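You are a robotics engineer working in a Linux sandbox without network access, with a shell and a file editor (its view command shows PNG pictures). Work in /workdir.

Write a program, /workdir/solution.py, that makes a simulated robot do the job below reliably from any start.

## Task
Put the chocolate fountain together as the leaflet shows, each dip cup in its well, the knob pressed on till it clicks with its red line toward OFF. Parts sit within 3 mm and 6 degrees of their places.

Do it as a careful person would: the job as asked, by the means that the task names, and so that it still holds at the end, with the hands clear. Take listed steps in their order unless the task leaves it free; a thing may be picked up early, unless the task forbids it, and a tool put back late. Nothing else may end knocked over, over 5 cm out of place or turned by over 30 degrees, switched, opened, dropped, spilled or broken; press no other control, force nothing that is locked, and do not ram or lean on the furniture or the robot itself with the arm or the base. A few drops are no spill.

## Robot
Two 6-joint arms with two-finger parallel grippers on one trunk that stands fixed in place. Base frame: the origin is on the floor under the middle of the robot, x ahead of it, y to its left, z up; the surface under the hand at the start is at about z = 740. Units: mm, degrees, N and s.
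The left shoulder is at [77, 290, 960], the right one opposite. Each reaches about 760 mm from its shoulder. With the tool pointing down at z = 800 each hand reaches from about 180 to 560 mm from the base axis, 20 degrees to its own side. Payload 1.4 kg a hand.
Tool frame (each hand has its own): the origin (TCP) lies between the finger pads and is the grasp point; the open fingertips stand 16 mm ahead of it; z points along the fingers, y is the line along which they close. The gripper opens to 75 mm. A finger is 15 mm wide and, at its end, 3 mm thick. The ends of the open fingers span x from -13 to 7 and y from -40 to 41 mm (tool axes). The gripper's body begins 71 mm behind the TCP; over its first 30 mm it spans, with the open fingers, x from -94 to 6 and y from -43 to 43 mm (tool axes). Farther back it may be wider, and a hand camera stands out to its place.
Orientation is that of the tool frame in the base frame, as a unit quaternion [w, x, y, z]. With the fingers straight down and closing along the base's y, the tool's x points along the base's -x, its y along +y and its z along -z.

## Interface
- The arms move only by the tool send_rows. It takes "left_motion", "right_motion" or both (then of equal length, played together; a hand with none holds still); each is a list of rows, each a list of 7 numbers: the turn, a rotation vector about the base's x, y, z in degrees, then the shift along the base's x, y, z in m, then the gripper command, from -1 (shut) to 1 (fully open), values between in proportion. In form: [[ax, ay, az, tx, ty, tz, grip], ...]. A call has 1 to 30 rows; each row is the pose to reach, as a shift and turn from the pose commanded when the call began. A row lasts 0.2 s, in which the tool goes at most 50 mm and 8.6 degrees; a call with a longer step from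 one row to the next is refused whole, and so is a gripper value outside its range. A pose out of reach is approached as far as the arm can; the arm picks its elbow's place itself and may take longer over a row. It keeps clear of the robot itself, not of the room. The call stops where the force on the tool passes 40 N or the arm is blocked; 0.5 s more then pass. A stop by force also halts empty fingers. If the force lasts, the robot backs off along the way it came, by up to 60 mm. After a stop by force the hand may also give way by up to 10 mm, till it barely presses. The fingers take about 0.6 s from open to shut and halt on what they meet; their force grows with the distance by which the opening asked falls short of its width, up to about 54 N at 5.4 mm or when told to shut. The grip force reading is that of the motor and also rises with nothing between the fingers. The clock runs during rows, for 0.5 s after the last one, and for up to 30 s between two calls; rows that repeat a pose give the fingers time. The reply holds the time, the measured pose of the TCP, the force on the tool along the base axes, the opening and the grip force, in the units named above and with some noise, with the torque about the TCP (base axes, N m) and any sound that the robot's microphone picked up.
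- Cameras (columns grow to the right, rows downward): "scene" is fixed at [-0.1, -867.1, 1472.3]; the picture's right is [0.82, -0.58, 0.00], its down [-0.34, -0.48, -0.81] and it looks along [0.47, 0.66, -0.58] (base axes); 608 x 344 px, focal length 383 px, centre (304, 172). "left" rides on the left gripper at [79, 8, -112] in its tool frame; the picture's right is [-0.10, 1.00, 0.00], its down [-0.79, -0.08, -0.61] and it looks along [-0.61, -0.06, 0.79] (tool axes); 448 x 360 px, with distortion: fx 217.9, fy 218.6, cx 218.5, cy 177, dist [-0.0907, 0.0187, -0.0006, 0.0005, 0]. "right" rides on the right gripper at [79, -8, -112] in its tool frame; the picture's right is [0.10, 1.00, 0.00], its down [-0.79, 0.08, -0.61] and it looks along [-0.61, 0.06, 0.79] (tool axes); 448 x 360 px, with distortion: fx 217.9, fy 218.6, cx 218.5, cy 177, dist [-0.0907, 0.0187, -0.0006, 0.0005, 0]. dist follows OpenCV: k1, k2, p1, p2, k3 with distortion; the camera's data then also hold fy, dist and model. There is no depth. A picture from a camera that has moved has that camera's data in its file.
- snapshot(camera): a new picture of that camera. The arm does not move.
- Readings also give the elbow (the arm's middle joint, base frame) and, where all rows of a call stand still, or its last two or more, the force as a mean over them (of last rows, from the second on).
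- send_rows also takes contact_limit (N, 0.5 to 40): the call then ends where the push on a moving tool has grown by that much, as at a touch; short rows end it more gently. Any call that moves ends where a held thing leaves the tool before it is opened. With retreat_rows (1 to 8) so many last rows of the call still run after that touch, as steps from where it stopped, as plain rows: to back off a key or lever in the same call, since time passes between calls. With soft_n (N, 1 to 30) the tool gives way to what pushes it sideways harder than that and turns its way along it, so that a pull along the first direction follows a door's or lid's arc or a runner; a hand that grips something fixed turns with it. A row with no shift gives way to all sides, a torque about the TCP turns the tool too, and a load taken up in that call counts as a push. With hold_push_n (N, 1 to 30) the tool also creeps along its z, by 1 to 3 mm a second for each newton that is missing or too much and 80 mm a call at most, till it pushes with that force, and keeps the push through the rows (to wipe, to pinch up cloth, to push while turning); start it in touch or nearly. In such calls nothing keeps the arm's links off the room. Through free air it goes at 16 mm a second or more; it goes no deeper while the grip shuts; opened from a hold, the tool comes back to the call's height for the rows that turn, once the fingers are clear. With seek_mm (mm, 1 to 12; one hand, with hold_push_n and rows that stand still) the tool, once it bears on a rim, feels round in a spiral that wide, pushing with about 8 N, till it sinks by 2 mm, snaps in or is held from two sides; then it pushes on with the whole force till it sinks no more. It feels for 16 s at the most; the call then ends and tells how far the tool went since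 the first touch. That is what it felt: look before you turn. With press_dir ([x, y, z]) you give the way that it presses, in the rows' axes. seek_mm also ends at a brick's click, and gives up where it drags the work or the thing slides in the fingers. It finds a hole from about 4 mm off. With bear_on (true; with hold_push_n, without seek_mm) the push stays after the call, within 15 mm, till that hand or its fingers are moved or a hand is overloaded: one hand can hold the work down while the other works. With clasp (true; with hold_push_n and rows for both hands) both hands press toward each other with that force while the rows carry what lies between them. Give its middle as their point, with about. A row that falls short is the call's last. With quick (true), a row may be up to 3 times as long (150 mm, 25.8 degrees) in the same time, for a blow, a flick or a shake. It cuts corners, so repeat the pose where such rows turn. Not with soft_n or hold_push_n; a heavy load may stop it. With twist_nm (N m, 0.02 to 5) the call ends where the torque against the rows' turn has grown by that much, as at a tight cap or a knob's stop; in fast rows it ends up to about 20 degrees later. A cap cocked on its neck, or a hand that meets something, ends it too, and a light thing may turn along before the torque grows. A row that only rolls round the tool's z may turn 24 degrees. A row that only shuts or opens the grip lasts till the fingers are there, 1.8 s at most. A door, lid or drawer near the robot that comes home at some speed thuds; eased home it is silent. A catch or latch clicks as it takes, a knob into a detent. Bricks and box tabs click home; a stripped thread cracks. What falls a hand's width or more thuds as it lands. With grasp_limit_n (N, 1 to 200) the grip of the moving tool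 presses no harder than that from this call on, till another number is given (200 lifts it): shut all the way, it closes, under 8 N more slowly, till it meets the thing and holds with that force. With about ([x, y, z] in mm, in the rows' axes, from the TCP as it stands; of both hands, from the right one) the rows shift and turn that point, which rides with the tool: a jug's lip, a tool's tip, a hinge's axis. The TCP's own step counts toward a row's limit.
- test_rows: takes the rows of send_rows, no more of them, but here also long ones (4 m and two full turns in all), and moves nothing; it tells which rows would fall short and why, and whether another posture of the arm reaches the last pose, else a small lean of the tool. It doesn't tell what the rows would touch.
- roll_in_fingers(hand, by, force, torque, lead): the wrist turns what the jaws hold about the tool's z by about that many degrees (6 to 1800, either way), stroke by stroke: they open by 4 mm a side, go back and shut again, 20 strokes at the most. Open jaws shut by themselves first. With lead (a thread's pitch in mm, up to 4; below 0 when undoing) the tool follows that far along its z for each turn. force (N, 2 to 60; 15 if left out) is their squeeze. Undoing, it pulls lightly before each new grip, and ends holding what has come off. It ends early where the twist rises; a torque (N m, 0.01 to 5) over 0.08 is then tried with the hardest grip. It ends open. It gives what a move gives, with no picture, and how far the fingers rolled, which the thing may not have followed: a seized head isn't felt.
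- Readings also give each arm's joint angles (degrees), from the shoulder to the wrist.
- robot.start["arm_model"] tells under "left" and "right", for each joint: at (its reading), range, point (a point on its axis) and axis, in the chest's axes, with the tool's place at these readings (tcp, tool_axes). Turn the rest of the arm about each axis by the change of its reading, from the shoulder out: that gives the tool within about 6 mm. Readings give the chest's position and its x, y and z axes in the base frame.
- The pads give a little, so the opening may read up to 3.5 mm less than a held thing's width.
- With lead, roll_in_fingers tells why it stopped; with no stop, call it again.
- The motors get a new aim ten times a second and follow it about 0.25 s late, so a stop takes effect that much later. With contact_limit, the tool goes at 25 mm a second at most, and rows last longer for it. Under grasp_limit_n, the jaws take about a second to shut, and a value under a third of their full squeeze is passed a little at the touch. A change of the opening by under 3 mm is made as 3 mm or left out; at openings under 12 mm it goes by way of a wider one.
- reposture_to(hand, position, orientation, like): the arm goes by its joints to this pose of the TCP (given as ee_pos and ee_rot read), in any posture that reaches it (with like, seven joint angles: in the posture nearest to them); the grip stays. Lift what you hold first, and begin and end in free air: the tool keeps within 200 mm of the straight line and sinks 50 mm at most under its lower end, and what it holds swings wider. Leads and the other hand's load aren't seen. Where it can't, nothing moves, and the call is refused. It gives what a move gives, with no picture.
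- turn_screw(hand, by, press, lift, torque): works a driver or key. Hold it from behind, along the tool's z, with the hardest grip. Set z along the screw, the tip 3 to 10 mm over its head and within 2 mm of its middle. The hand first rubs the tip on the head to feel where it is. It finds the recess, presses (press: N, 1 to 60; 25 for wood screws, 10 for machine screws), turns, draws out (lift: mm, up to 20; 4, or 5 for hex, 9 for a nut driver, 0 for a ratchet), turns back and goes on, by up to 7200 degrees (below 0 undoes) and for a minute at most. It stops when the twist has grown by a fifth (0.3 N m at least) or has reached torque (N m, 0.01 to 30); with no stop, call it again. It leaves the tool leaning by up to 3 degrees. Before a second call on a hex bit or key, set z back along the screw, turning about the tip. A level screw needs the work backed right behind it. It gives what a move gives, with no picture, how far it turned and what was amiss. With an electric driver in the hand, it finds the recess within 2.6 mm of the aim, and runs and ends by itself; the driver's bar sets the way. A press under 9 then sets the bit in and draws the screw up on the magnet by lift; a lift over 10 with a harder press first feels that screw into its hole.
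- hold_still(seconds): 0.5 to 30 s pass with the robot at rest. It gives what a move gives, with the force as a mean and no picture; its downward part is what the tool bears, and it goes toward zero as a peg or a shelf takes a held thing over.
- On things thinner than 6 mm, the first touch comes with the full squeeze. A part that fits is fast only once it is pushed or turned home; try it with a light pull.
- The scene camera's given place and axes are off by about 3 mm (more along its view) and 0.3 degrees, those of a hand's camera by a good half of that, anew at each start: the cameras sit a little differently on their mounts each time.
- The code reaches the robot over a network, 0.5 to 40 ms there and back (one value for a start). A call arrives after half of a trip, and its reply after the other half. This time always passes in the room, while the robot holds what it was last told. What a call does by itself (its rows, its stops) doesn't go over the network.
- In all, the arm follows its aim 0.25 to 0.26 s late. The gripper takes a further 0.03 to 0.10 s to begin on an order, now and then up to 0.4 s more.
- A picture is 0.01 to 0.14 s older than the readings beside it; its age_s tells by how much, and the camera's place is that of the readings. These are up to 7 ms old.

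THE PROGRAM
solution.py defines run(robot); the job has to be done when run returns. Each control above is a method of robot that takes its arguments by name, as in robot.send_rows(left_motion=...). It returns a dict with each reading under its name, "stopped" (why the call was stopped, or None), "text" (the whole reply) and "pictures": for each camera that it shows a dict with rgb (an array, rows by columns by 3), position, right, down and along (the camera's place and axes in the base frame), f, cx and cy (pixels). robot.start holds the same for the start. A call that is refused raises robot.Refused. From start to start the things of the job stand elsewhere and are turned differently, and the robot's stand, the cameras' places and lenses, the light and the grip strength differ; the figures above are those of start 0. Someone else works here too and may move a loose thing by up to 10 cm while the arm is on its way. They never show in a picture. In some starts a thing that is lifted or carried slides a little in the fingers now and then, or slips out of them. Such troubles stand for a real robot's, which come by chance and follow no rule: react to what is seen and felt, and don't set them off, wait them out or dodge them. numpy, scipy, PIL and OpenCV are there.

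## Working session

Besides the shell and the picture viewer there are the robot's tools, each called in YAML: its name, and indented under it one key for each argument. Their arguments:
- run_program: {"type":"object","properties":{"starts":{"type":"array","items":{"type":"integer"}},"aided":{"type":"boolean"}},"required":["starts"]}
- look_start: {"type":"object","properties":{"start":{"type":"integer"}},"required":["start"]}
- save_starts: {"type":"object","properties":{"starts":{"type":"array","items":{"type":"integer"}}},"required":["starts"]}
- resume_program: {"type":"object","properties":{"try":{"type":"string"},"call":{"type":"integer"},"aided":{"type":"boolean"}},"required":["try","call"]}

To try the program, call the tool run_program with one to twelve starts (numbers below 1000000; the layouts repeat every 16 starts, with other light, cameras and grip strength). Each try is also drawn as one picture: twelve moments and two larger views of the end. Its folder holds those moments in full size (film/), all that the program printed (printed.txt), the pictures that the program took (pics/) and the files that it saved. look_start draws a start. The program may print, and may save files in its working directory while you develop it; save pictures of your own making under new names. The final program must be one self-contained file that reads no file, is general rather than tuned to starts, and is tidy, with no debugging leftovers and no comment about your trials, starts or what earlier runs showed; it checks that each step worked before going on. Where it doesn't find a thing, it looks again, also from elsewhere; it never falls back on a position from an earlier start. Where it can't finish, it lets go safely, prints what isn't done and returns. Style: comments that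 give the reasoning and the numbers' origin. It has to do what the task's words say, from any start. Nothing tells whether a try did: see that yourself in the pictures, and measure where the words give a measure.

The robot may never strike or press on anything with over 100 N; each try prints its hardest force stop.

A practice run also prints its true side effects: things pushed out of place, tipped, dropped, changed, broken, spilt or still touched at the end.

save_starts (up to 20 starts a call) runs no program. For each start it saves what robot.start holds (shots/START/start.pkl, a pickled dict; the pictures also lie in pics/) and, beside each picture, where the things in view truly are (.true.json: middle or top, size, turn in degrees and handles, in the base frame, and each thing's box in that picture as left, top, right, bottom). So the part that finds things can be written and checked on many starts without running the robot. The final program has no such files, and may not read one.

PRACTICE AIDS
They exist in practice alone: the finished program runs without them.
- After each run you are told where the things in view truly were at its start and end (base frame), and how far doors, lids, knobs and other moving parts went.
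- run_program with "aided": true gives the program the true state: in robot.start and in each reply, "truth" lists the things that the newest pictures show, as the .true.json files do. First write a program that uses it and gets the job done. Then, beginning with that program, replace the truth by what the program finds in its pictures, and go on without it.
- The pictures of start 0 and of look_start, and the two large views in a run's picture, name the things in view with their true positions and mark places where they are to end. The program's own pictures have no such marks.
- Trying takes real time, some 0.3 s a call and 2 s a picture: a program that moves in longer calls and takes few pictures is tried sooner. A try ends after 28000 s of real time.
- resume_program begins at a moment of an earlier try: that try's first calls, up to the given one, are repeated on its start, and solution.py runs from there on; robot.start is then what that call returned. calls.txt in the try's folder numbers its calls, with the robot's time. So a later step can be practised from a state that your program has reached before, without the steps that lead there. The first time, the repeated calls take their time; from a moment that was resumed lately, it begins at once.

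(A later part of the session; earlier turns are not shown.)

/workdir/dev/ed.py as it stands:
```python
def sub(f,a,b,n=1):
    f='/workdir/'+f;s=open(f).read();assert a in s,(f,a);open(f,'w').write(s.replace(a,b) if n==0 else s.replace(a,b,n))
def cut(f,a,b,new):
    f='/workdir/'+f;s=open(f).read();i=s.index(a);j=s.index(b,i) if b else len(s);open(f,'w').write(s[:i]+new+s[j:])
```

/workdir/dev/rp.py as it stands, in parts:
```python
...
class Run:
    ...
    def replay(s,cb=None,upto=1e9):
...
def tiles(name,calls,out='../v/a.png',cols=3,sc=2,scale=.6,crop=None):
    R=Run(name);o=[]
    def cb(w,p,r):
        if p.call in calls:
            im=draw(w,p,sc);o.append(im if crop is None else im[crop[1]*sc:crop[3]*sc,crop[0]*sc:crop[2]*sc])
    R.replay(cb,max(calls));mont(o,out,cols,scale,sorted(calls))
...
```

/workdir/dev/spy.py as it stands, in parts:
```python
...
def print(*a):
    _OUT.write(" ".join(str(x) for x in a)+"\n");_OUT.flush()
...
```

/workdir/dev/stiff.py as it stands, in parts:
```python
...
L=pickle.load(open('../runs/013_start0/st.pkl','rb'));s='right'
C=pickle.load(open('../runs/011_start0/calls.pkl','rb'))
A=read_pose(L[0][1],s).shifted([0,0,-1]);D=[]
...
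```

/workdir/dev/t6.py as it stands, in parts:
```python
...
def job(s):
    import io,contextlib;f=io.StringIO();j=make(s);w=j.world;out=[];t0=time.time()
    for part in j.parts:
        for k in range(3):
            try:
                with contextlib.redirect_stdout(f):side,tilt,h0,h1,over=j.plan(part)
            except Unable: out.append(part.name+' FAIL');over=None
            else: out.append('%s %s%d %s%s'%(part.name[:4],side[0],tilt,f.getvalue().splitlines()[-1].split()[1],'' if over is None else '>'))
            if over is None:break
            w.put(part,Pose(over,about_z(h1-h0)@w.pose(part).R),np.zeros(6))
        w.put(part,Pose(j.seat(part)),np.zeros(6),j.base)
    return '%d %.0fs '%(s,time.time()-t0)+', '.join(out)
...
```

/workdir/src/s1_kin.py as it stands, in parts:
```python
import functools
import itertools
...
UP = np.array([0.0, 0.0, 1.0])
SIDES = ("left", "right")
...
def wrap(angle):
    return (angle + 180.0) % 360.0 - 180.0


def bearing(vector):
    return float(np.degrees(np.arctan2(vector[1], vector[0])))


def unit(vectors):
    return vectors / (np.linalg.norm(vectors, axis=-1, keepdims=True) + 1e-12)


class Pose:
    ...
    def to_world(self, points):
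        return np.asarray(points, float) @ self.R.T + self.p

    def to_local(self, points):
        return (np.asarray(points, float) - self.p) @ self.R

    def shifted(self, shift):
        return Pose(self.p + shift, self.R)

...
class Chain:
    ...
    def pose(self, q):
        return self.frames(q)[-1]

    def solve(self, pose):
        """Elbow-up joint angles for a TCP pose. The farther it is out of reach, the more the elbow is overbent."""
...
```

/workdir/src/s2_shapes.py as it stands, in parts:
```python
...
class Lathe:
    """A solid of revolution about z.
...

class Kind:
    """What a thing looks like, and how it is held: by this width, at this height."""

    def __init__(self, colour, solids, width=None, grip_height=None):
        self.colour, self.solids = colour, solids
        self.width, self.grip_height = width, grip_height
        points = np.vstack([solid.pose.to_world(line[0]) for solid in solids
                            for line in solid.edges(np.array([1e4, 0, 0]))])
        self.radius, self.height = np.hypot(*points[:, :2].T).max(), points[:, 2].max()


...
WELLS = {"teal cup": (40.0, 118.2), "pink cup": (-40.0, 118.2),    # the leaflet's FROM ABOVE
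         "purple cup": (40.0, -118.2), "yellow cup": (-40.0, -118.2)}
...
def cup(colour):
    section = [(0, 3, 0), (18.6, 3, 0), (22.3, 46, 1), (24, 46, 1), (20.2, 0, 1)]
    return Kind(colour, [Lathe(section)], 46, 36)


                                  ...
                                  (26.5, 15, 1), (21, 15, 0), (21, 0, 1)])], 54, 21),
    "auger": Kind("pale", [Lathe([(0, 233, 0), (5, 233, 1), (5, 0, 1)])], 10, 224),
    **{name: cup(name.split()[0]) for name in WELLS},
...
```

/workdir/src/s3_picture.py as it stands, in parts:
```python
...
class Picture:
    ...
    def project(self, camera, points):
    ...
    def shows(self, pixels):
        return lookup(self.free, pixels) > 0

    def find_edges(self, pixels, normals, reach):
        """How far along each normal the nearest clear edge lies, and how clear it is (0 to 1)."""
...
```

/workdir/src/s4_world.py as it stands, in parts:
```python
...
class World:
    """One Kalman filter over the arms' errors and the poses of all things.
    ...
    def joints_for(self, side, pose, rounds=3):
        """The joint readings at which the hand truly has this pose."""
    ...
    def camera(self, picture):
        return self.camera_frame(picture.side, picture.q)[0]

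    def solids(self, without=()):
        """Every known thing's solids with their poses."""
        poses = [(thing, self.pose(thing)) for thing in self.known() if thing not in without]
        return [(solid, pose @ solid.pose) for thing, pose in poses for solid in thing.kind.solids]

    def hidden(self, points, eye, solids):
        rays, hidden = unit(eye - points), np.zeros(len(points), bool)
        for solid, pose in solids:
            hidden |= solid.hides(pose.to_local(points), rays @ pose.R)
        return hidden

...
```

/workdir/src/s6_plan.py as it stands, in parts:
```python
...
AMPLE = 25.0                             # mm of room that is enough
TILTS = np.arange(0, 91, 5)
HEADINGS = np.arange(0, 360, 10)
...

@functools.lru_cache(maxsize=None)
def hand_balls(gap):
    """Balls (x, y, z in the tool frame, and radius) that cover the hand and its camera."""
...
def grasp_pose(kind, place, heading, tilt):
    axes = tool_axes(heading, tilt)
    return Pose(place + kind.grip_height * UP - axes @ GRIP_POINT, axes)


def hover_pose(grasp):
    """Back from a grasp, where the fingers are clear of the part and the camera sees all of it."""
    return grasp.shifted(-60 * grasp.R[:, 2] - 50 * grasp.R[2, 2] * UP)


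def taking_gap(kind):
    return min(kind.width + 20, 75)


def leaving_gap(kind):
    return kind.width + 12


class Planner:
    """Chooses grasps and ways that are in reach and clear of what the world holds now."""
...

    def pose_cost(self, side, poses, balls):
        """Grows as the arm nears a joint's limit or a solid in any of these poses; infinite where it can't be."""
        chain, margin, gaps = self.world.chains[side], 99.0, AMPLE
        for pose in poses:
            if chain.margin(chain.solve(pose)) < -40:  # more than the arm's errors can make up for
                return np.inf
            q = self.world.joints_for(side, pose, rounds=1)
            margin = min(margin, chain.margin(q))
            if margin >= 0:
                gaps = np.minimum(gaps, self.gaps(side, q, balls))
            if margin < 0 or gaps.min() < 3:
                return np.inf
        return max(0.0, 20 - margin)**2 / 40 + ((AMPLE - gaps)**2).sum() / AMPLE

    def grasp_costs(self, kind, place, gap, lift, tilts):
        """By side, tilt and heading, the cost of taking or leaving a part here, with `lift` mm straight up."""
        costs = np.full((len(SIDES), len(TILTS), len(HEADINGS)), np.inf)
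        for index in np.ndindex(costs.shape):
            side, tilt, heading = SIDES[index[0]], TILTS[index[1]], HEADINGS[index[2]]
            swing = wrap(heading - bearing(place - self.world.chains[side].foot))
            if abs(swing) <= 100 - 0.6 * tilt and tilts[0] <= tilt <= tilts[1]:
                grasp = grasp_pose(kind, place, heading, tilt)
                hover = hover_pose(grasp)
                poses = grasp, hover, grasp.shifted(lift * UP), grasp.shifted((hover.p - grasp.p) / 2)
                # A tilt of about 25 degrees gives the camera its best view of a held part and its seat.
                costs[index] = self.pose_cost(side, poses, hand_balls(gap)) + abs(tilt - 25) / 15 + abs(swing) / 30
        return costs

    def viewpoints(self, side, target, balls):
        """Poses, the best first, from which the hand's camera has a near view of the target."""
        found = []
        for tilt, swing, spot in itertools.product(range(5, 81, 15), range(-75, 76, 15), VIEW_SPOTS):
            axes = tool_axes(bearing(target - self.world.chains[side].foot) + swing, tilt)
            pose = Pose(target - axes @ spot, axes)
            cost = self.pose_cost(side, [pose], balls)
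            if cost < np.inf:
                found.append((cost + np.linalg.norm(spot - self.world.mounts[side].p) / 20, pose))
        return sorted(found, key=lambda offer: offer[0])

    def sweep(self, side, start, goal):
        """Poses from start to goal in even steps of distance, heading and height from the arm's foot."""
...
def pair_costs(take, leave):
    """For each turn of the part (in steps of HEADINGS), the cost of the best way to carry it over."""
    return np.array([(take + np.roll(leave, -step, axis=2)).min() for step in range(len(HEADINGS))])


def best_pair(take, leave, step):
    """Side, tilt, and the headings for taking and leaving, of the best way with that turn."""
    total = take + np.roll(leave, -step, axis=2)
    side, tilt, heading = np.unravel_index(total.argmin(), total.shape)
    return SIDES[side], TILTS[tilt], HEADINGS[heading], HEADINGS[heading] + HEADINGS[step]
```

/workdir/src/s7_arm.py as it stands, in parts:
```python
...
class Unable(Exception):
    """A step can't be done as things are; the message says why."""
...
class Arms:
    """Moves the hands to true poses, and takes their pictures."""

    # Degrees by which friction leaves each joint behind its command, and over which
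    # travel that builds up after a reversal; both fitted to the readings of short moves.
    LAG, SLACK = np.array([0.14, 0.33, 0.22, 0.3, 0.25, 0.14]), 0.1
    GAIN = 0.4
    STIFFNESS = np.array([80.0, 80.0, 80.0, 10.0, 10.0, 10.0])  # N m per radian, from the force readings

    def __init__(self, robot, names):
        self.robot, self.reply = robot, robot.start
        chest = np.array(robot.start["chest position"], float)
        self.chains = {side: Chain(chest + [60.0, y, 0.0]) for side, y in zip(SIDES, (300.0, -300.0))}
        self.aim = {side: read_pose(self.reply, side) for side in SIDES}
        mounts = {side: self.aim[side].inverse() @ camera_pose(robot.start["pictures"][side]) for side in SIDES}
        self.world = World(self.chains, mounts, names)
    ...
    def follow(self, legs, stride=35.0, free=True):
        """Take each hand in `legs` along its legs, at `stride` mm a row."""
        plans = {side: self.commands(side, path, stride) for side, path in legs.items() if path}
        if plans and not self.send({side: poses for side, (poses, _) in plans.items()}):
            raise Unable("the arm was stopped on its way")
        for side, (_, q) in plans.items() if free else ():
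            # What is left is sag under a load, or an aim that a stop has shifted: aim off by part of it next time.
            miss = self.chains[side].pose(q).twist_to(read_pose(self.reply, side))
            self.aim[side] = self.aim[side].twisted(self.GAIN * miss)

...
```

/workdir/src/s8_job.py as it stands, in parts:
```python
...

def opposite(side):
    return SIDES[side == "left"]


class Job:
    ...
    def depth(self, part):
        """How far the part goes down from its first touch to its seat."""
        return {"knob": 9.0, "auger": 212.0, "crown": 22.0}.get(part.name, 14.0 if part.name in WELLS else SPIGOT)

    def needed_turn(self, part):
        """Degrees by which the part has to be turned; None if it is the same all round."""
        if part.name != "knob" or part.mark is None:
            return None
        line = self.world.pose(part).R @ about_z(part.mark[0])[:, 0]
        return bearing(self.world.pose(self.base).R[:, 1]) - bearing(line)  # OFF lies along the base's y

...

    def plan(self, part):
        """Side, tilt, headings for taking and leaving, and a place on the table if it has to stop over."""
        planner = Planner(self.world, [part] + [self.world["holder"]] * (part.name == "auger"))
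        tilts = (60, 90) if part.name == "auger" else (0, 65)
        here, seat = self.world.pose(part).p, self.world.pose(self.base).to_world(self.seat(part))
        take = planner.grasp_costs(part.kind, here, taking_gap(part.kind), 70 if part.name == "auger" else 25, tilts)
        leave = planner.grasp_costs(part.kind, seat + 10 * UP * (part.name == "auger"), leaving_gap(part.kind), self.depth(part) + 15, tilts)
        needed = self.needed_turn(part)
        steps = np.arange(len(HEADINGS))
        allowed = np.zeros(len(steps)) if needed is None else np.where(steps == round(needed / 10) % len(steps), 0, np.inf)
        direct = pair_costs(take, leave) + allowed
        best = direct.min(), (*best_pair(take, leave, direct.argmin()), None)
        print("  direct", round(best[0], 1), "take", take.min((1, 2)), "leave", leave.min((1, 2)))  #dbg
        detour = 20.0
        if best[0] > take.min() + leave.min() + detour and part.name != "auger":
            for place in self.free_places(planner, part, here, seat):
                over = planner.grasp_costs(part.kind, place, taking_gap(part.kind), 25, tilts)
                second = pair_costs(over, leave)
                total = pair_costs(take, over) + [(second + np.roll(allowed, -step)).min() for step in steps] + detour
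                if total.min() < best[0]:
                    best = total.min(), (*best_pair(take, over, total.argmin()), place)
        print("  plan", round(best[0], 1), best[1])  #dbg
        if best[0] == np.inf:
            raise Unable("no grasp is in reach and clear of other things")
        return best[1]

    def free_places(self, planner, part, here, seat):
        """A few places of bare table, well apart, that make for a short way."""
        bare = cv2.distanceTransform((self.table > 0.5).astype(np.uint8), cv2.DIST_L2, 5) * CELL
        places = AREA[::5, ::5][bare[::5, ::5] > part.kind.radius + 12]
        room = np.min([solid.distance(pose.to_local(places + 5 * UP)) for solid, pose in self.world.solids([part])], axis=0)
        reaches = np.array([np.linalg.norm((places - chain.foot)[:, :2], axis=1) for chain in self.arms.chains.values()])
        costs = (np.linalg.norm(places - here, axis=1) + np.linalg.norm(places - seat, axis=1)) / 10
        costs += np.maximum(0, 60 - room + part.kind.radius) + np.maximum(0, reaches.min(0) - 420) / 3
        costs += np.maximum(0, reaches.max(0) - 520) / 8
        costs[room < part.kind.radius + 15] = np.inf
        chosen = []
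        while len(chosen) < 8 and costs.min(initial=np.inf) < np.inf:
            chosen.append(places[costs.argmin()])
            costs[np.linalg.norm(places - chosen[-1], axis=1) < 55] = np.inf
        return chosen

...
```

run_program:
  starts: [3]
  aided: true

```text
start 3: the program ran to its end; ended at 720 s after 542 calls; force stops 0; side effects: none; picture: runs/019_start3/film.png
truly, at the start (base frame, mm): fountain base middle [498.0, 71.0, 777.0], turned -93.0 degrees; fountain basin middle [384.0, 367.0, 769.0], turned -159.0 degrees; long tower sleeve middle [349.0, 193.0, 762.0], turned 84.0 degrees; large fountain tier middle [579.0, 399.0, 756.0], turned -86.0 degrees; short tower sleeve middle [701.0, 274.0, 755.0], turned 157.0 degrees; medium fountain tier middle [327.0, -196.0, 756.0], turned -34.0 degrees; short tower sleeve middle [324.0, -27.0, 755.0], turned -67.0 degrees; small fountain tier middle [371.0, -447.0, 756.0], turned 114.0 degrees; fountain auger middle [644.0, -285.0, 864.0], turned -102.0 degrees; fountain crown middle [283.0, 99.0, 753.0], turned -56.0 degrees; pink dip cup middle [569.0, -434.0, 763.0], turned -94.0 degrees; teal dip cup middle [358.0, -318.0, 763.0], turned -104.0 degrees; yellow dip cup middle [451.0, -237.0, 763.0], turned 34.0 degrees; purple dip cup middle [537.0, -277.0, 763.0], turned -133.0 degrees; control knob middle [532.0, -133.0, 749.0], turned -77.0 degrees; auger holder middle [644.0, -285.0, 770.0], turned -102.0 degrees
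truly, at the end (base frame, mm): fountain base middle [498.0, 71.0, 777.0], turned -93.0 degrees; fountain basin middle [384.0, 367.0, 769.0], turned -159.0 degrees; long tower sleeve middle [349.0, 193.0, 762.0], turned 84.0 degrees; large fountain tier middle [579.0, 399.0, 756.0], turned -86.0 degrees; short tower sleeve middle [701.0, 274.0, 755.0], turned 157.0 degrees; medium fountain tier middle [327.0, -196.0, 756.0], turned -34.0 degrees; short tower sleeve middle [324.0, -27.0, 755.0], turned -67.0 degrees; small fountain tier middle [371.0, -447.0, 756.0], turned 114.0 degrees; fountain auger middle [644.0, -285.0, 864.0], turned -102.0 degrees; fountain crown middle [283.0, 99.0, 753.0], turned -56.0 degrees; pink dip cup middle [569.0, -434.0, 763.0], turned -94.0 degrees; teal dip cup middle [358.0, -318.0, 763.0], turned -104.0 degrees; yellow dip cup middle [451.0, -237.0, 763.0], turned 34.0 degrees; purple dip cup middle [537.0, -277.0, 763.0], turned -133.0 degrees; control knob middle [532.0, -133.0, 749.0], turned -77.0 degrees; fountain leaflet middle [740.0, 10.0, 873.0], turned -91.0 degrees
```

```bash
cd /workdir; cut -c1-200 runs/019_start3/out.txt | head -60
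```

```text
a 1 0.1 0.4
   0 mean [0.4, 0.09, 0.61] sd [0.75, 0.83, 1.38] rms xy 1.19
   1 mean [0.31, 0.2, 0.09] sd [0.9, 0.4, 1.72] rms xy 1.05
   2 mean [-0.3, -0.22, -0.12] sd [0.87, 0.45, 1.54] rms xy 1.05
   3 mean [-0.34, 0.13, -0.13] sd [0.8, 0.58, 1.34] rms xy 1.05
   4 mean [0.15, -0.04, 0.52] sd [0.87, 0.63, 1.44] rms xy 1.08
b 1 0.1 0.15
   0 mean [0.35, 0.15, 0.67] sd [0.95, 0.67, 0.95] rms xy 1.22
   1 mean [0.27, 0.16, 0.16] sd [0.72, 0.82, 1.82] rms xy 1.14
   2 mean [0.01, -0.01, 0.14] sd [0.53, 0.59, 0.75] rms xy 0.79
   3 mean [-0.27, -0.3, -0.07] sd [0.53, 0.51, 1.21] rms xy 0.84
   4 mean [0.23, 0.01, 0.41] sd [0.65, 0.6, 1.29] rms xy 0.92
c 0.6 0.1 0.4
   0 mean [0.26, 0.27, 0.46] sd [1.09, 0.63, 1.88] rms xy 1.31
   1 mean [0.2, 0.16, 0.5] sd [0.67, 0.46, 1.78] rms xy 0.86
   2 mean [-0.24, 0.02, -0.06] sd [0.83, 0.32, 1.19] rms xy 0.92
   3 mean [0.04, -0.11, 0.12] sd [0.74, 0.45, 1.07] rms xy 0.88
   4 mean [0.61, -0.1, 1.13] sd [0.6, 0.66, 1.15] rms xy 1.08
d 1 0.3 0.4
   0 mean [0.54, 0.09, 0.62] sd [0.76, 0.51, 1.31] rms xy 1.07
   1 mean [0.26, -0.03, 0.1] sd [0.78, 0.54, 1.79] rms xy 0.98
   2 mean [-0.31, 0.16, -1.05] sd [0.6, 0.32, 1.0] rms xy 0.76
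   3 mean [-0.21, -0.14, -0.15] sd [0.61, 0.47, 0.94] rms xy 0.81
   4 mean [0.5, -0.04, 1.21] sd [0.56, 0.5, 0.98] rms xy 0.90
e 0 0.1 0.4
   0 mean [-0.89, 0.01, 0.14] sd [1.39, 1.09, 3.78] rms xy 1.98
   1 mean [0.51, -0.32, 2.26] sd [0.73, 0.67, 2.43] rms xy 1.16
   2 mean [0.49, -0.01, 0.39] sd [0.7, 0.46, 1.63] rms xy 0.97
   3 mean [0.24, -0.04, -0.33] sd [0.63, 0.36, 1.51] rms xy 0.77
   4 mean [0.12, 0.13, 0.63] sd [0.74, 0.37, 2.15] rms xy 0.85
```

```bash
cd /workdir/dev; export OMP_NUM_THREADS=1 OPENBLAS_NUM_THREADS=1; python3 - <<'E'
from ed import *
sub('src/s7_arm.py','0.14]), 0.1\n    GAIN = 0.4\n','0.14]), 0.2\n')
sub('src/s7_arm.py','self.GAIN * miss','0.25 * miss')
E
grep -n "cup" ../runs/015_start0/out.txt | cut -c1-190 | head -24; time python3 - <<'E'
from rp import *
tiles('015_start0',[43,47,50,52,57,59],cols=3,sc=4,scale=.5,crop=(110,30,330,230))
E
```

```text
79:teal cup 70.7
83:  #45 r n2 base -1.00 rest [ 0.1 -0.   0.1] | teal cup 0.73 nudge [ 4.5 -5.6  0.   0.   0. ] seat [ 103.8 -620.1  -12. ] lean 0.0 | err [ 0.4 -0.7 -0. ] tilt 0 
85:  #49 r n1 base -1.00 rest [ 0.3 -0.5  0.6] | teal cup 0.78 nudge [ 4.2 -5.1  0.   0.   0. ] seat [ 103.5 -619.6  -12. ] lean 0.0 | err [ 0.1 -0.3 -0. ] tilt 0 
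89:  #54 r n1 base -1.00 rest [ 0.2 -0.3  0.4] | teal cup 0.97 nudge [-0.4 -0.3 -0.7  0.2  0.4] seat [ 100.  -619.3   10.1] lean 1.0 | err [-1.   0.1  0.1] tilt 1 
90:  #57 r n6 base 0.79 rest [-0.1 -0.4  0.1] | teal cup 0.90 nudge [-0.6 -0.2 -0.6  0.1  0.4] seat [ 0.2 -4.2 26.2] lean 0.5 | err [ 0.2 -0.1  0.2] tilt 0 
92:  #62 r n6 base 0.82 rest [ 0.4  0.5 -0.2] | teal cup 0.95 nudge [-0.6 -0.2 -0.6  0.1  0.4] seat [ 0.1 -0.2 19.6] lean 0.2 | err [-0.6 -1.3  1.6] tilt 0 
94:  #64 r n5 base 0.81 rest [-0.3 -0.4 -0.3] | teal cup 0.80 nudge [-0.6 -0.2 -0.6  0.2  0.5] seat [1.1 0.9 1.1] lean 0.4 | err [ 0.2 -0.3  1.1] tilt 0 
95:  #67 r n7 base 0.87 rest [0.3 0.2 0.1] | teal cup 0.59 nudge [ 0.5 -0.1  0.5 -0.1  0.1] seat [0.3 0.4 0.5] lean 0.1 | err [-0.5 -0.6  0.5] tilt 0 
96:pink cup 106.9
100:  #69 r n6 base 0.84 rest [-0.1  0.4  0.2] | pink cup 0.56 nudge [ 0.  -0.2  0.   0.   0. ] seat [  60.3 -477.3  -12. ] lean 0.0 | err [-0.5  0.3 -0. ] tilt 0 
102:  #71 r n6 base 0.67 rest [-0.2  0.1  0.2] | pink cup 0.61 nudge [-0.1 -0.1  0.   0.   0. ] seat [  60.2 -477.2  -12. ] lean 0.0 | err [-0.6  0.4 -0. ] tilt 0 
106:  #76 r n5 base 0.64 rest [ 0.1 -0.3  0.4] | pink cup 0.81 nudge [-0.8  0.   0.5  0.6  0.5] seat [  58.4 -477.1   15.2] lean 0.5 | err [-1.4  0.4  0.2] tilt 0 
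107:  #78 r n9 base 0.48 rest [-1.1 -0.1 -1. ] | pink cup 0.84 nudge [-1.   0.1  0.6  0.5  0.5] seat [ 2.1  1.6 37.7] lean 0.3 | err [-1.6 -1.6  1.7] tilt 1 
109:  #80 r n9 base 0.75 rest [ 1.  -0.  -0.1] | pink cup 0.87 nudge [-1.   0.1  0.6  0.5  0.5] seat [-1.4 -2.  16.4] lean 0.0 | err [-0.2 -1.8  2.4] tilt 1 [('long sleeve', 0.41), ('crown',
112:  #86 r n9 base 0.79 rest [ 0.5 -0.8 -0.2] | pink cup 0.85 nudge [-1.1  0.1  0.6  0.4  0.6] seat [ 4.9  2.4 15.4] lean 1.6 | err [-1.4  0.   1.4] tilt 2 
113:  #89 r n9 base 0.83 rest [ 0.5 -0.5  0.5] | pink cup 0.44 nudge [-0.2  0.8 -0.1 -0.3 -0. ] seat [-0.7  0.4 -0.1] lean 0.3 | err [-1.6  1.5 -6.1] tilt 24 
114:purple cup 139.7
118:  #91 r n5 base 0.88 rest [-0.5  0.3  0.2] | purple cup 0.52 nudge [ 1.5 -0.2  0.   0.  -0. ] seat [  15.1 -156.5  -12. ] lean 0.0 | err [-0.4  0.8 -0. ] tilt 0 
120:  #95 r n4 base 0.92 rest [-0.   0.4  0.4] | purple cup 0.57 nudge [ 1.5  0.   0.   0.  -0. ] seat [  15.  -156.3  -12. ] lean 0.0 | err [-0.5  1.  -0. ] tilt 0 
123:  #98 r n5 base 0.92 rest [-0.1 -0.3  0.3] | purple cup 0.82 nudge [-0.6 -0.3  0.3  0.1  0.5] seat [  13.6 -158.4   13.4] lean 0.4 | err [-1.9  0.9  0.4] tilt 0 
124:  #100 r n6 base 0.85 rest [ 0.2 -1.2 -0.6] | purple cup 0.84 nudge [-0.8 -0.3  0.4 -0.   0.5] seat [-1.8 -3.4 29.3] lean 0.5 | err [-2.  -0.4  2.3] tilt 0 
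126:  #105 r n6 base 0.85 rest [ 0.4  0.1 -0.5] | purple cup 0.83 nudge [-0.8 -0.3  0.4 -0.   0.5] seat [-0.5 -0.6 19.4] lean 0.2 | err [-1.8 -0.7  2.4] tilt 1 
128:  #107 r n6 base 0.78 rest [ 0.1 -0.3 -0.8] | purple cup 0.72 nudge [-0.8 -0.3  0.4 -0.1  0.5] seat [-0.1  0.2 11.5] lean 0.2 | err [-1.4  0.   1.5] tilt 1 
129:  #110 r n10 base 0.88 rest [ 0.3 -0.1  0.1] | purple cup 0.65 nudge [ 0.5  0.5  0.3 -0.2  0.1] seat [0.3 0.6 0.3] lean 0.2 | err [-0.   1.5  0.3] tilt 0 [('pink cup', 0.37)]
real	0m2.116s
user	0m1.966s
sys	0m0.080s
```

```bash
cd /workdir/dev; export OMP_NUM_THREADS=1 OPENBLAS_NUM_THREADS=1; python3 - <<'E'
from rp import *
tiles('015_start0',[49,57,71,80,95,105],cols=3,sc=5,scale=.6,crop=(150,110,290,260))
E
```

```text
(no output)
```

View /workdir/v/a.png

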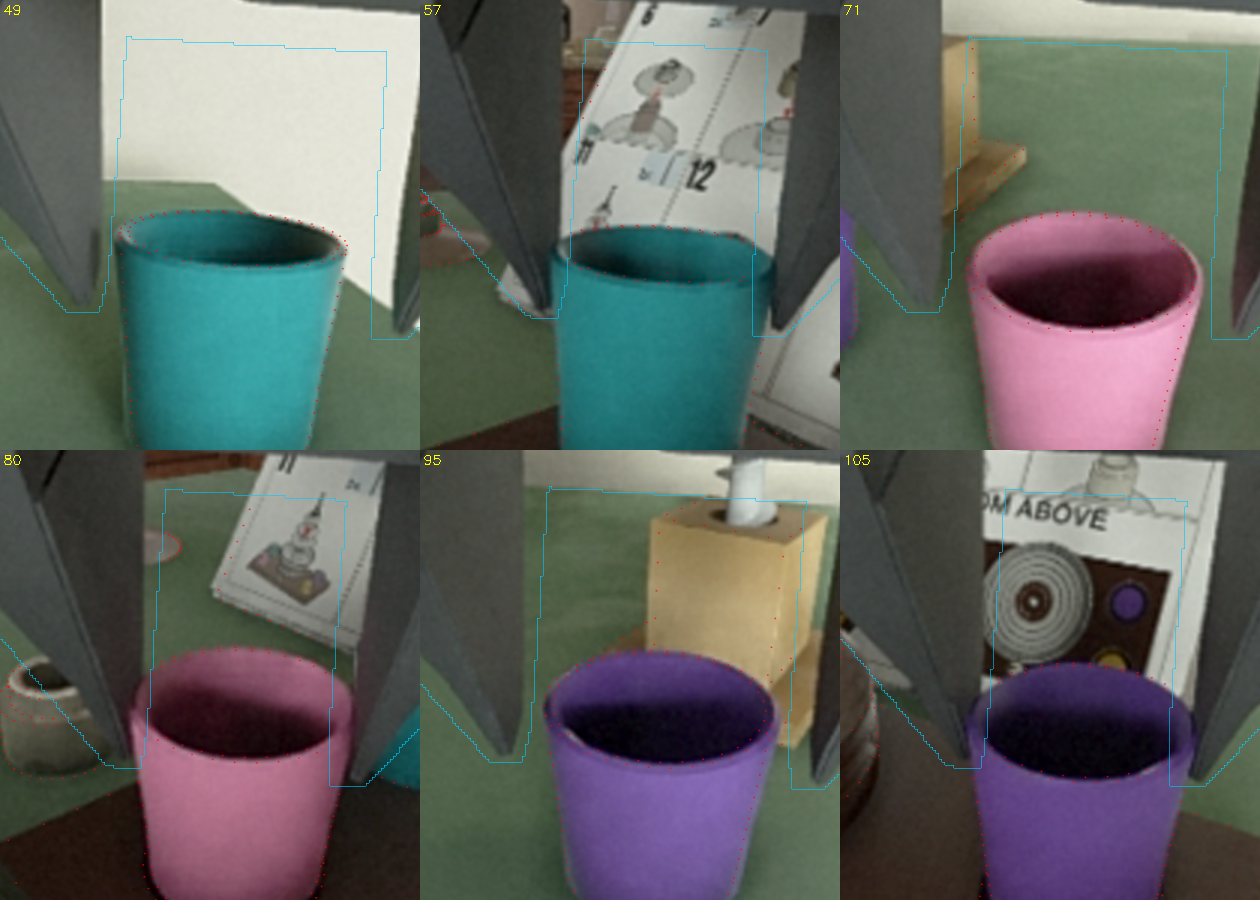

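```bash
cd /workdir/dev; export OMP_NUM_THREADS=1 OPENBLAS_NUM_THREADS=1; cat > t11.py <<'E'
from rp import *
from scipy.optimize import least_squares
V=[]
for name in ('011_start0','015_start0'):
    R=Run(name)
    def cb(w,p,r):
        cam=w.camera(p)
        for t in r:
            if t.name in WELLS and np.linalg.norm(w.pose(t).p-cam.p)<260 and r[t]>.45 and t.carrier is None:
                V.append((p,cam,w.pose(t),t.name,[s for s in w.solids([t])]))
    R.replay(cb)
print(len(V))
def feats(x,eye):
    rb,rs,ro,zo,rn,zn,ri,zi,zb=x;e=np.arctan2(eye[1],eye[0]);out=[]
    def ring(r,z,a0,a1,tag):
        a=e+np.radians(np.arange(a0,a1+1,8));o=np.c_[np.cos(a),np.sin(a),0*a];out.append((o*r+z*UP,np.cross(UP,o),tag))
    ring(ro,zo,90,270,'far');ring(rn,zn,-64,64,'near');ring(ri,zi,-64,64,'in');ring(rb,zb,-72,72,'bot')
    sl=(rs-rb)/40;g=np.arccos(np.clip((rb+sl*eye[2])/np.hypot(*eye[:2]),-1,1))
    for s in(1,-1):
        z=np.arange(4,41,3.);o=np.array([np.cos(e+s*g),np.sin(e+s*g),0]);out.append((np.outer(rb+sl*z,o)+np.outer(z,UP),np.tile(o*sl+UP,(len(z),1)),'side'))
    return out
x=np.array([20.2,23.5,24,46,24,45,22.3,46,0]);X=np.r_[x,np.zeros(2*len(V))]
for it in range(4):
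    obs=[]
    for k,(p,cam,P,n,sol) in enumerate(V):
        Q=P.shifted(np.r_[X[9+2*k:11+2*k],0]);o=[]
        for pts,st,tag in feats(X[:9],P.to_local(cam.p)):
            px=p.project(cam,Q.to_world(pts));nm=unit((p.project(cam,Q.to_world(pts+st))-px)[:,::-1]*[-1,1])
            m,c=p.find_edges(px,nm,np.full(len(px),2. if it<2 else 1.5));c=c*p.shows(px)*~World.hidden(None,Q.to_world(pts),cam.p,sol);o.append((px+nm*m[:,None],nm,c,tag))
        obs.append(o)
    def res(X,tagged=False):
        r=[]
        for k,(p,cam,P,n,sol) in enumerate(V):
            Q=P.shifted(np.r_[X[9+2*k:11+2*k],0])
            for (pts,st,tag),(px,nm,c,_) in zip(feats(X[:9],P.to_local(cam.p)),obs[k]):r.append((((p.project(cam,Q.to_world(pts))-px)*nm).sum(1)*np.sqrt(c),tag,c))
        return r if tagged else np.concatenate([a[0] for a in r]+[X[9:]*.3,(X[:9]-x)*np.array([.1,.1,.1,.3,.1,.3,.1,.3,3])])
    X=least_squares(res,X,loss='cauchy',f_scale=.4,max_nfev=12).x;print(X[:9],X[9:].reshape(-1,2).mean(0))
r=res(X,True)
for tag in('far','near','in','bot','side'):
    a=np.concatenate([q[0] for q in r if q[1]==tag]);c=np.concatenate([q[2] for q in r if q[1]==tag]);print(tag,c.mean().round(2),np.sqrt((a**2).sum()/c.sum()).round(2))
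E
python3 t11.py
```

```text
Traceback (most recent call last):
  File "/workdir/dev/t11.py", line 11, in <module>
    R.replay(cb)
    ~~~~~~~~^^^^
  File "/workdir/dev/rp.py", line 28, in replay
    for n,i,a,k in pickle.load(open(s.dir+'/events.pkl','rb')):
                               ~~~~^^^^^^^^^^^^^^^^^^^^^^^^^^
FileNotFoundError: [Errno 2] No such file or directory: '/workdir/runs/011_start0/events.pkl'
```

```bash
cd /workdir/dev; export OMP_NUM_THREADS=1 OPENBLAS_NUM_THREADS=1; sed -i "s/('011_start0','015_start0')/('015_start0',)/; s/<260/<300/" t11.py; python3 t11.py
```

```text
12
[21.25 24.22 24.02 45.56 25.01 44.53 22.54 45.18 -0.54] [0.58 0.29]
[21.48 24.64 23.84 45.5  25.69 44.64 22.74 45.06 -0.75] [0.84 0.51]
[21.47 24.64 23.88 45.48 25.65 44.63 22.71 45.08 -0.7 ] [0.79 0.49]
[21.48 24.66 23.85 45.49 25.66 44.61 22.74 45.06 -0.75] [0.84 0.51]
far 0.9 0.49
near 0.45 0.53
in 0.89 0.32
bot 0.89 0.24
side 0.9 0.29
```

```bash
cd /workdir/dev; python3 - <<'E'
from ed import *
sub('src/s2_shapes.py','''    section = [(0, 3, 0), (18.6, 3, 0), (22.3, 46, 1), (24, 46, 1), (20.2, 0, 1)]
    return Kind(colour, [Lathe(section)], 46, 36)''','''    section = [(0, 3, 0), (19.5, 3, 0), (22.8, 44.6, 0), (23.6, 45.6, 1), (24.9, 44.5, 0), (21.3, 0, 1)]
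    return Kind(colour, [Lathe(section)], 48, 36)''')
# planner: soft limits
cut('src/s6_plan.py','    def pose_cost','    def viewpoints','''    def pose_cost(self, side, poses, balls):
        """Grows as the arm nears a joint's limit or a solid in any of these poses.

        It is over BARRED where the arm can't be, and still tells by how much, so that a search finds its way out.
        """
        chain, margin, gaps = self.world.chains[side], 99.0, AMPLE
        for pose in poses:
            if chain.margin(chain.solve(pose)) < -40:  # more than the arm's errors can make up for
                return HOPELESS
            q = self.world.joints_for(side, pose, rounds=2)
            margin = min(margin, chain.margin(q))
            if margin < -20:
                return HOPELESS
            gaps = np.minimum(gaps, self.gaps(side, q, balls))
            lack = max(0.0, -margin) / 2 + max(0.0, 3 - gaps.min())
            if lack > 12:
                return HOPELESS
        return max(0.0, 20 - margin)**2 / 40 + ((AMPLE - gaps)**2).sum() / AMPLE + BARRED * (lack > 0) * (1 + lack)

    def grasp_cost(self, site, side, tilt, heading):
        """The cost of taking or leaving a part at this site."""
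        swing = wrap(heading - bearing(site.place - self.world.chains[side].foot))
        if abs(swing) > 100 - 0.6 * tilt or not site.kind.tilts[0] <= tilt <= site.kind.tilts[1]:
            return HOPELESS
        grasp = grasp_pose(site.kind, site.place, heading, tilt)
        hover = hover_pose(grasp)
        poses = grasp, hover, grasp.shifted(site.lift * UP), grasp.shifted((hover.p - grasp.p) / 2)
        # A tilt of about 25 degrees gives the camera its best view of a held part and its seat.
        return self.pose_cost(side, poses, hand_balls(site.gap)) + abs(tilt - 25) / 15 + abs(swing) / 30

    def grasp_costs(self, site):
        """The same by side, tilt and heading."""
        return np.array([[[self.grasp_cost(site, side, tilt, heading) for heading in HEADINGS]
                          for tilt in TILTS] for side in SIDES])

    def polish(self, sites, side, angles, rigid):
        """The cost, tilt and two headings of the best way between two sites that is near these angles.

        If rigid, the headings keep their difference.
        """
        def cost(angles):
            return sum(self.grasp_cost(site, side, angles[0], heading) for site, heading in zip(sites, angles[1:]))

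        ways = np.array([(1, 0, 0), (0, 2, 2)] if rigid else [(1, 0, 0), (0, 2, 0), (0, 0, 2)], float)
        fit = minimize(lambda steps: cost(angles + steps @ ways), np.zeros(len(ways)), method="Nelder-Mead",
                       options={"initial_simplex": 2 * np.eye(len(ways) + 1)[:, 1:], "maxfev": 70, "xatol": 0.1, "fatol": 0.1})
        return fit.fun, *(angles + fit.x @ ways)

''')
sub('src/s6_plan.py','''            if cost < np.inf:
                found''','''            if cost < BARRED:
                found''')
sub('src/s6_plan.py','TILTS = np','''BARRED, HOPELESS = 1e3, 1e6              # costs of a pose that is just impossible, and far from possible
TILTS = np''')
sub('src/s6_plan.py','''@functools.lru''','''# Where a part is taken or left: with the fingers so far open, and going so far straight up.
Site = collections.namedtuple("Site", "kind place gap lift")


@functools.lru''')
sub('src/s1_kin.py','import functools','import collections\nimport functools')
cut('src/s6_plan.py','def best_pair',None,'''def best_pair(take, leave, step):
    """The side of the best way with that turn, and its tilt and headings for taking and leaving."""
    total = take + np.roll(leave, -step, axis=2)
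    side, tilt, heading = np.unravel_index(total.argmin(), total.shape)
    return SIDES[side], np.array([TILTS[tilt], HEADINGS[heading], HEADINGS[heading] + HEADINGS[step]], float)
''')
cut('src/s2_shapes.py','class Kind:','        points = np','''class Kind:
    """What a thing looks like, and how it is held: by this width, at this height, with the hand so tilted."""

    def __init__(self, colour, solids, width=None, grip_height=None, tilts=(0, 65)):
        self.colour, self.solids = colour, solids
        self.width, self.grip_height, self.tilts = width, grip_height, tilts
''')
sub('src/s2_shapes.py','])], 10, 224),','])], 10, 224, (60, 90)),')
cut('src/s8_job.py','    def plan(self','    def free_places','''    def plan(self, part):
        """How to bring the part to its seat, or first to a place on the table from where that goes better."""
        kind, auger = part.kind, part.name == "auger"
        planner = Planner(self.world, [part, self.world["holder"]] if auger else [part])
        here = Site(kind, self.world.pose(part).p, taking_gap(kind), 70 if auger else 25)
        seat = Site(kind, self.world.pose(self.base).to_world(self.seat(part)), leaving_gap(kind), self.depth(part) + 15)
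        take, leave = planner.grasp_costs(here), planner.grasp_costs(seat)
        needed = self.needed_turn(part)
        steps = np.arange(len(HEADINGS))
        allowed = np.zeros(len(steps)) if needed is None else HOPELESS * (steps != round(needed / 10) % len(steps))

        def offer(site, costs, totals, further):
            step = (pair_costs(take, costs) + totals).argmin()
            side, angles = best_pair(take, costs, step)
            if needed is not None and site is seat:
                angles[2] = angles[1] + needed
            cost, *angles = planner.polish((here, site), side, angles, rigid=needed is not None)
            return cost + totals[step] + further, Move(side, *angles, None if site is seat else site.place)

        offers = [offer(seat, leave, allowed, 0.0)]
        print("  direct", round(offers[0][0], 1), "take", take.min((1, 2)), "leave", leave.min((1, 2)))  #dbg
        detour = 20.0
        if offers[0][0] > min(BARRED, take.min() + leave.min() + detour) and not auger:
            for place in self.free_places(part, here.place, seat.place):
                site = here._replace(place=place)
                over = planner.grasp_costs(site)
                second = pair_costs(over, leave)
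                offers.append(offer(site, over, [(second + np.roll(allowed, -step)).min() for step in steps], detour))
        cost, move = min(offers, key=lambda offer: offer[0])
        print("  plan", round(cost, 1), move.side, np.array(move[1:4]), move.stop_over)  #dbg
        if cost > BARRED:
            raise Unable("no grasp is in reach and clear of other things")
        return move

''')
sub('src/s8_job.py','def free_places(self, planner, part','def free_places(self, part')
sub('src/s8_job.py','''def opposite(side)''','''# Which hand carries a part, its tilt and headings (degrees), and where to if not to the seat.
Move = collections.namedtuple("Move", "side tilt take_heading leave_heading stop_over")


def opposite(side)''')
sub('src/s8_job.py','''picture


#''','''picture

#''')
E
sed -i "s/except Unable: out.append(part.name+' FAIL');over=None/except Unable: out.append(part.name+' FAIL '+f.getvalue().splitlines()[-1]);over=None/" t6.py
export OMP_NUM_THREADS=1 OPENBLAS_NUM_THREADS=1; time python3 t6.py 18 28 26 22
```

```text
18 24s knob l45 85.8, teal l40 6.2, pink r43 6.6, purp r40 6.2, yell r25 4.1, basi l24 0.0, long l25 8.2, larg l28 12.0, shor l36 20.8, medi l33 12.7, shor l35 20.2, smal l48 14.3, auge r89 20.2, crow l41 9.7
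28 36s knob r35 72.8, teal r56 42.8, pink r25 4.1, purp r24 4.1, yell r25 4.1, basi l34 1.3, long r35 9.3, larg l39 13.5, shor l41 20.8, medi r30 12.3, shor r32 20.7, smal r35 13.2, auge r68 20.1, crow r38 9.3
26 27s knob l25 33.7, teal r41 6.6, pink r56 43.7, purp r25 4.5, yell r28 4.6, basi l25 0.0, long l25 9.5, larg l28 12.1, shor l30 19.6, medi l35 13.0, shor l36 20.3, smal r42 14.6, auge r89 20.2, crow r45 10.5
22 40s knob r25 101.2>, knob r41 49.3, teal r25 4.1, pink r25 4.1, purp r35 5.9, yell r50 9.8, basi l28 0.5, long l31 9.7, larg l34 12.9, shor r35 20.7, medi r38 13.3, shor r40 20.7, smal r43 13.9, auge r89 20.2, crow r47 10.0
real	1m17.324s
user	2m7.393s
sys	0m0.089s
```

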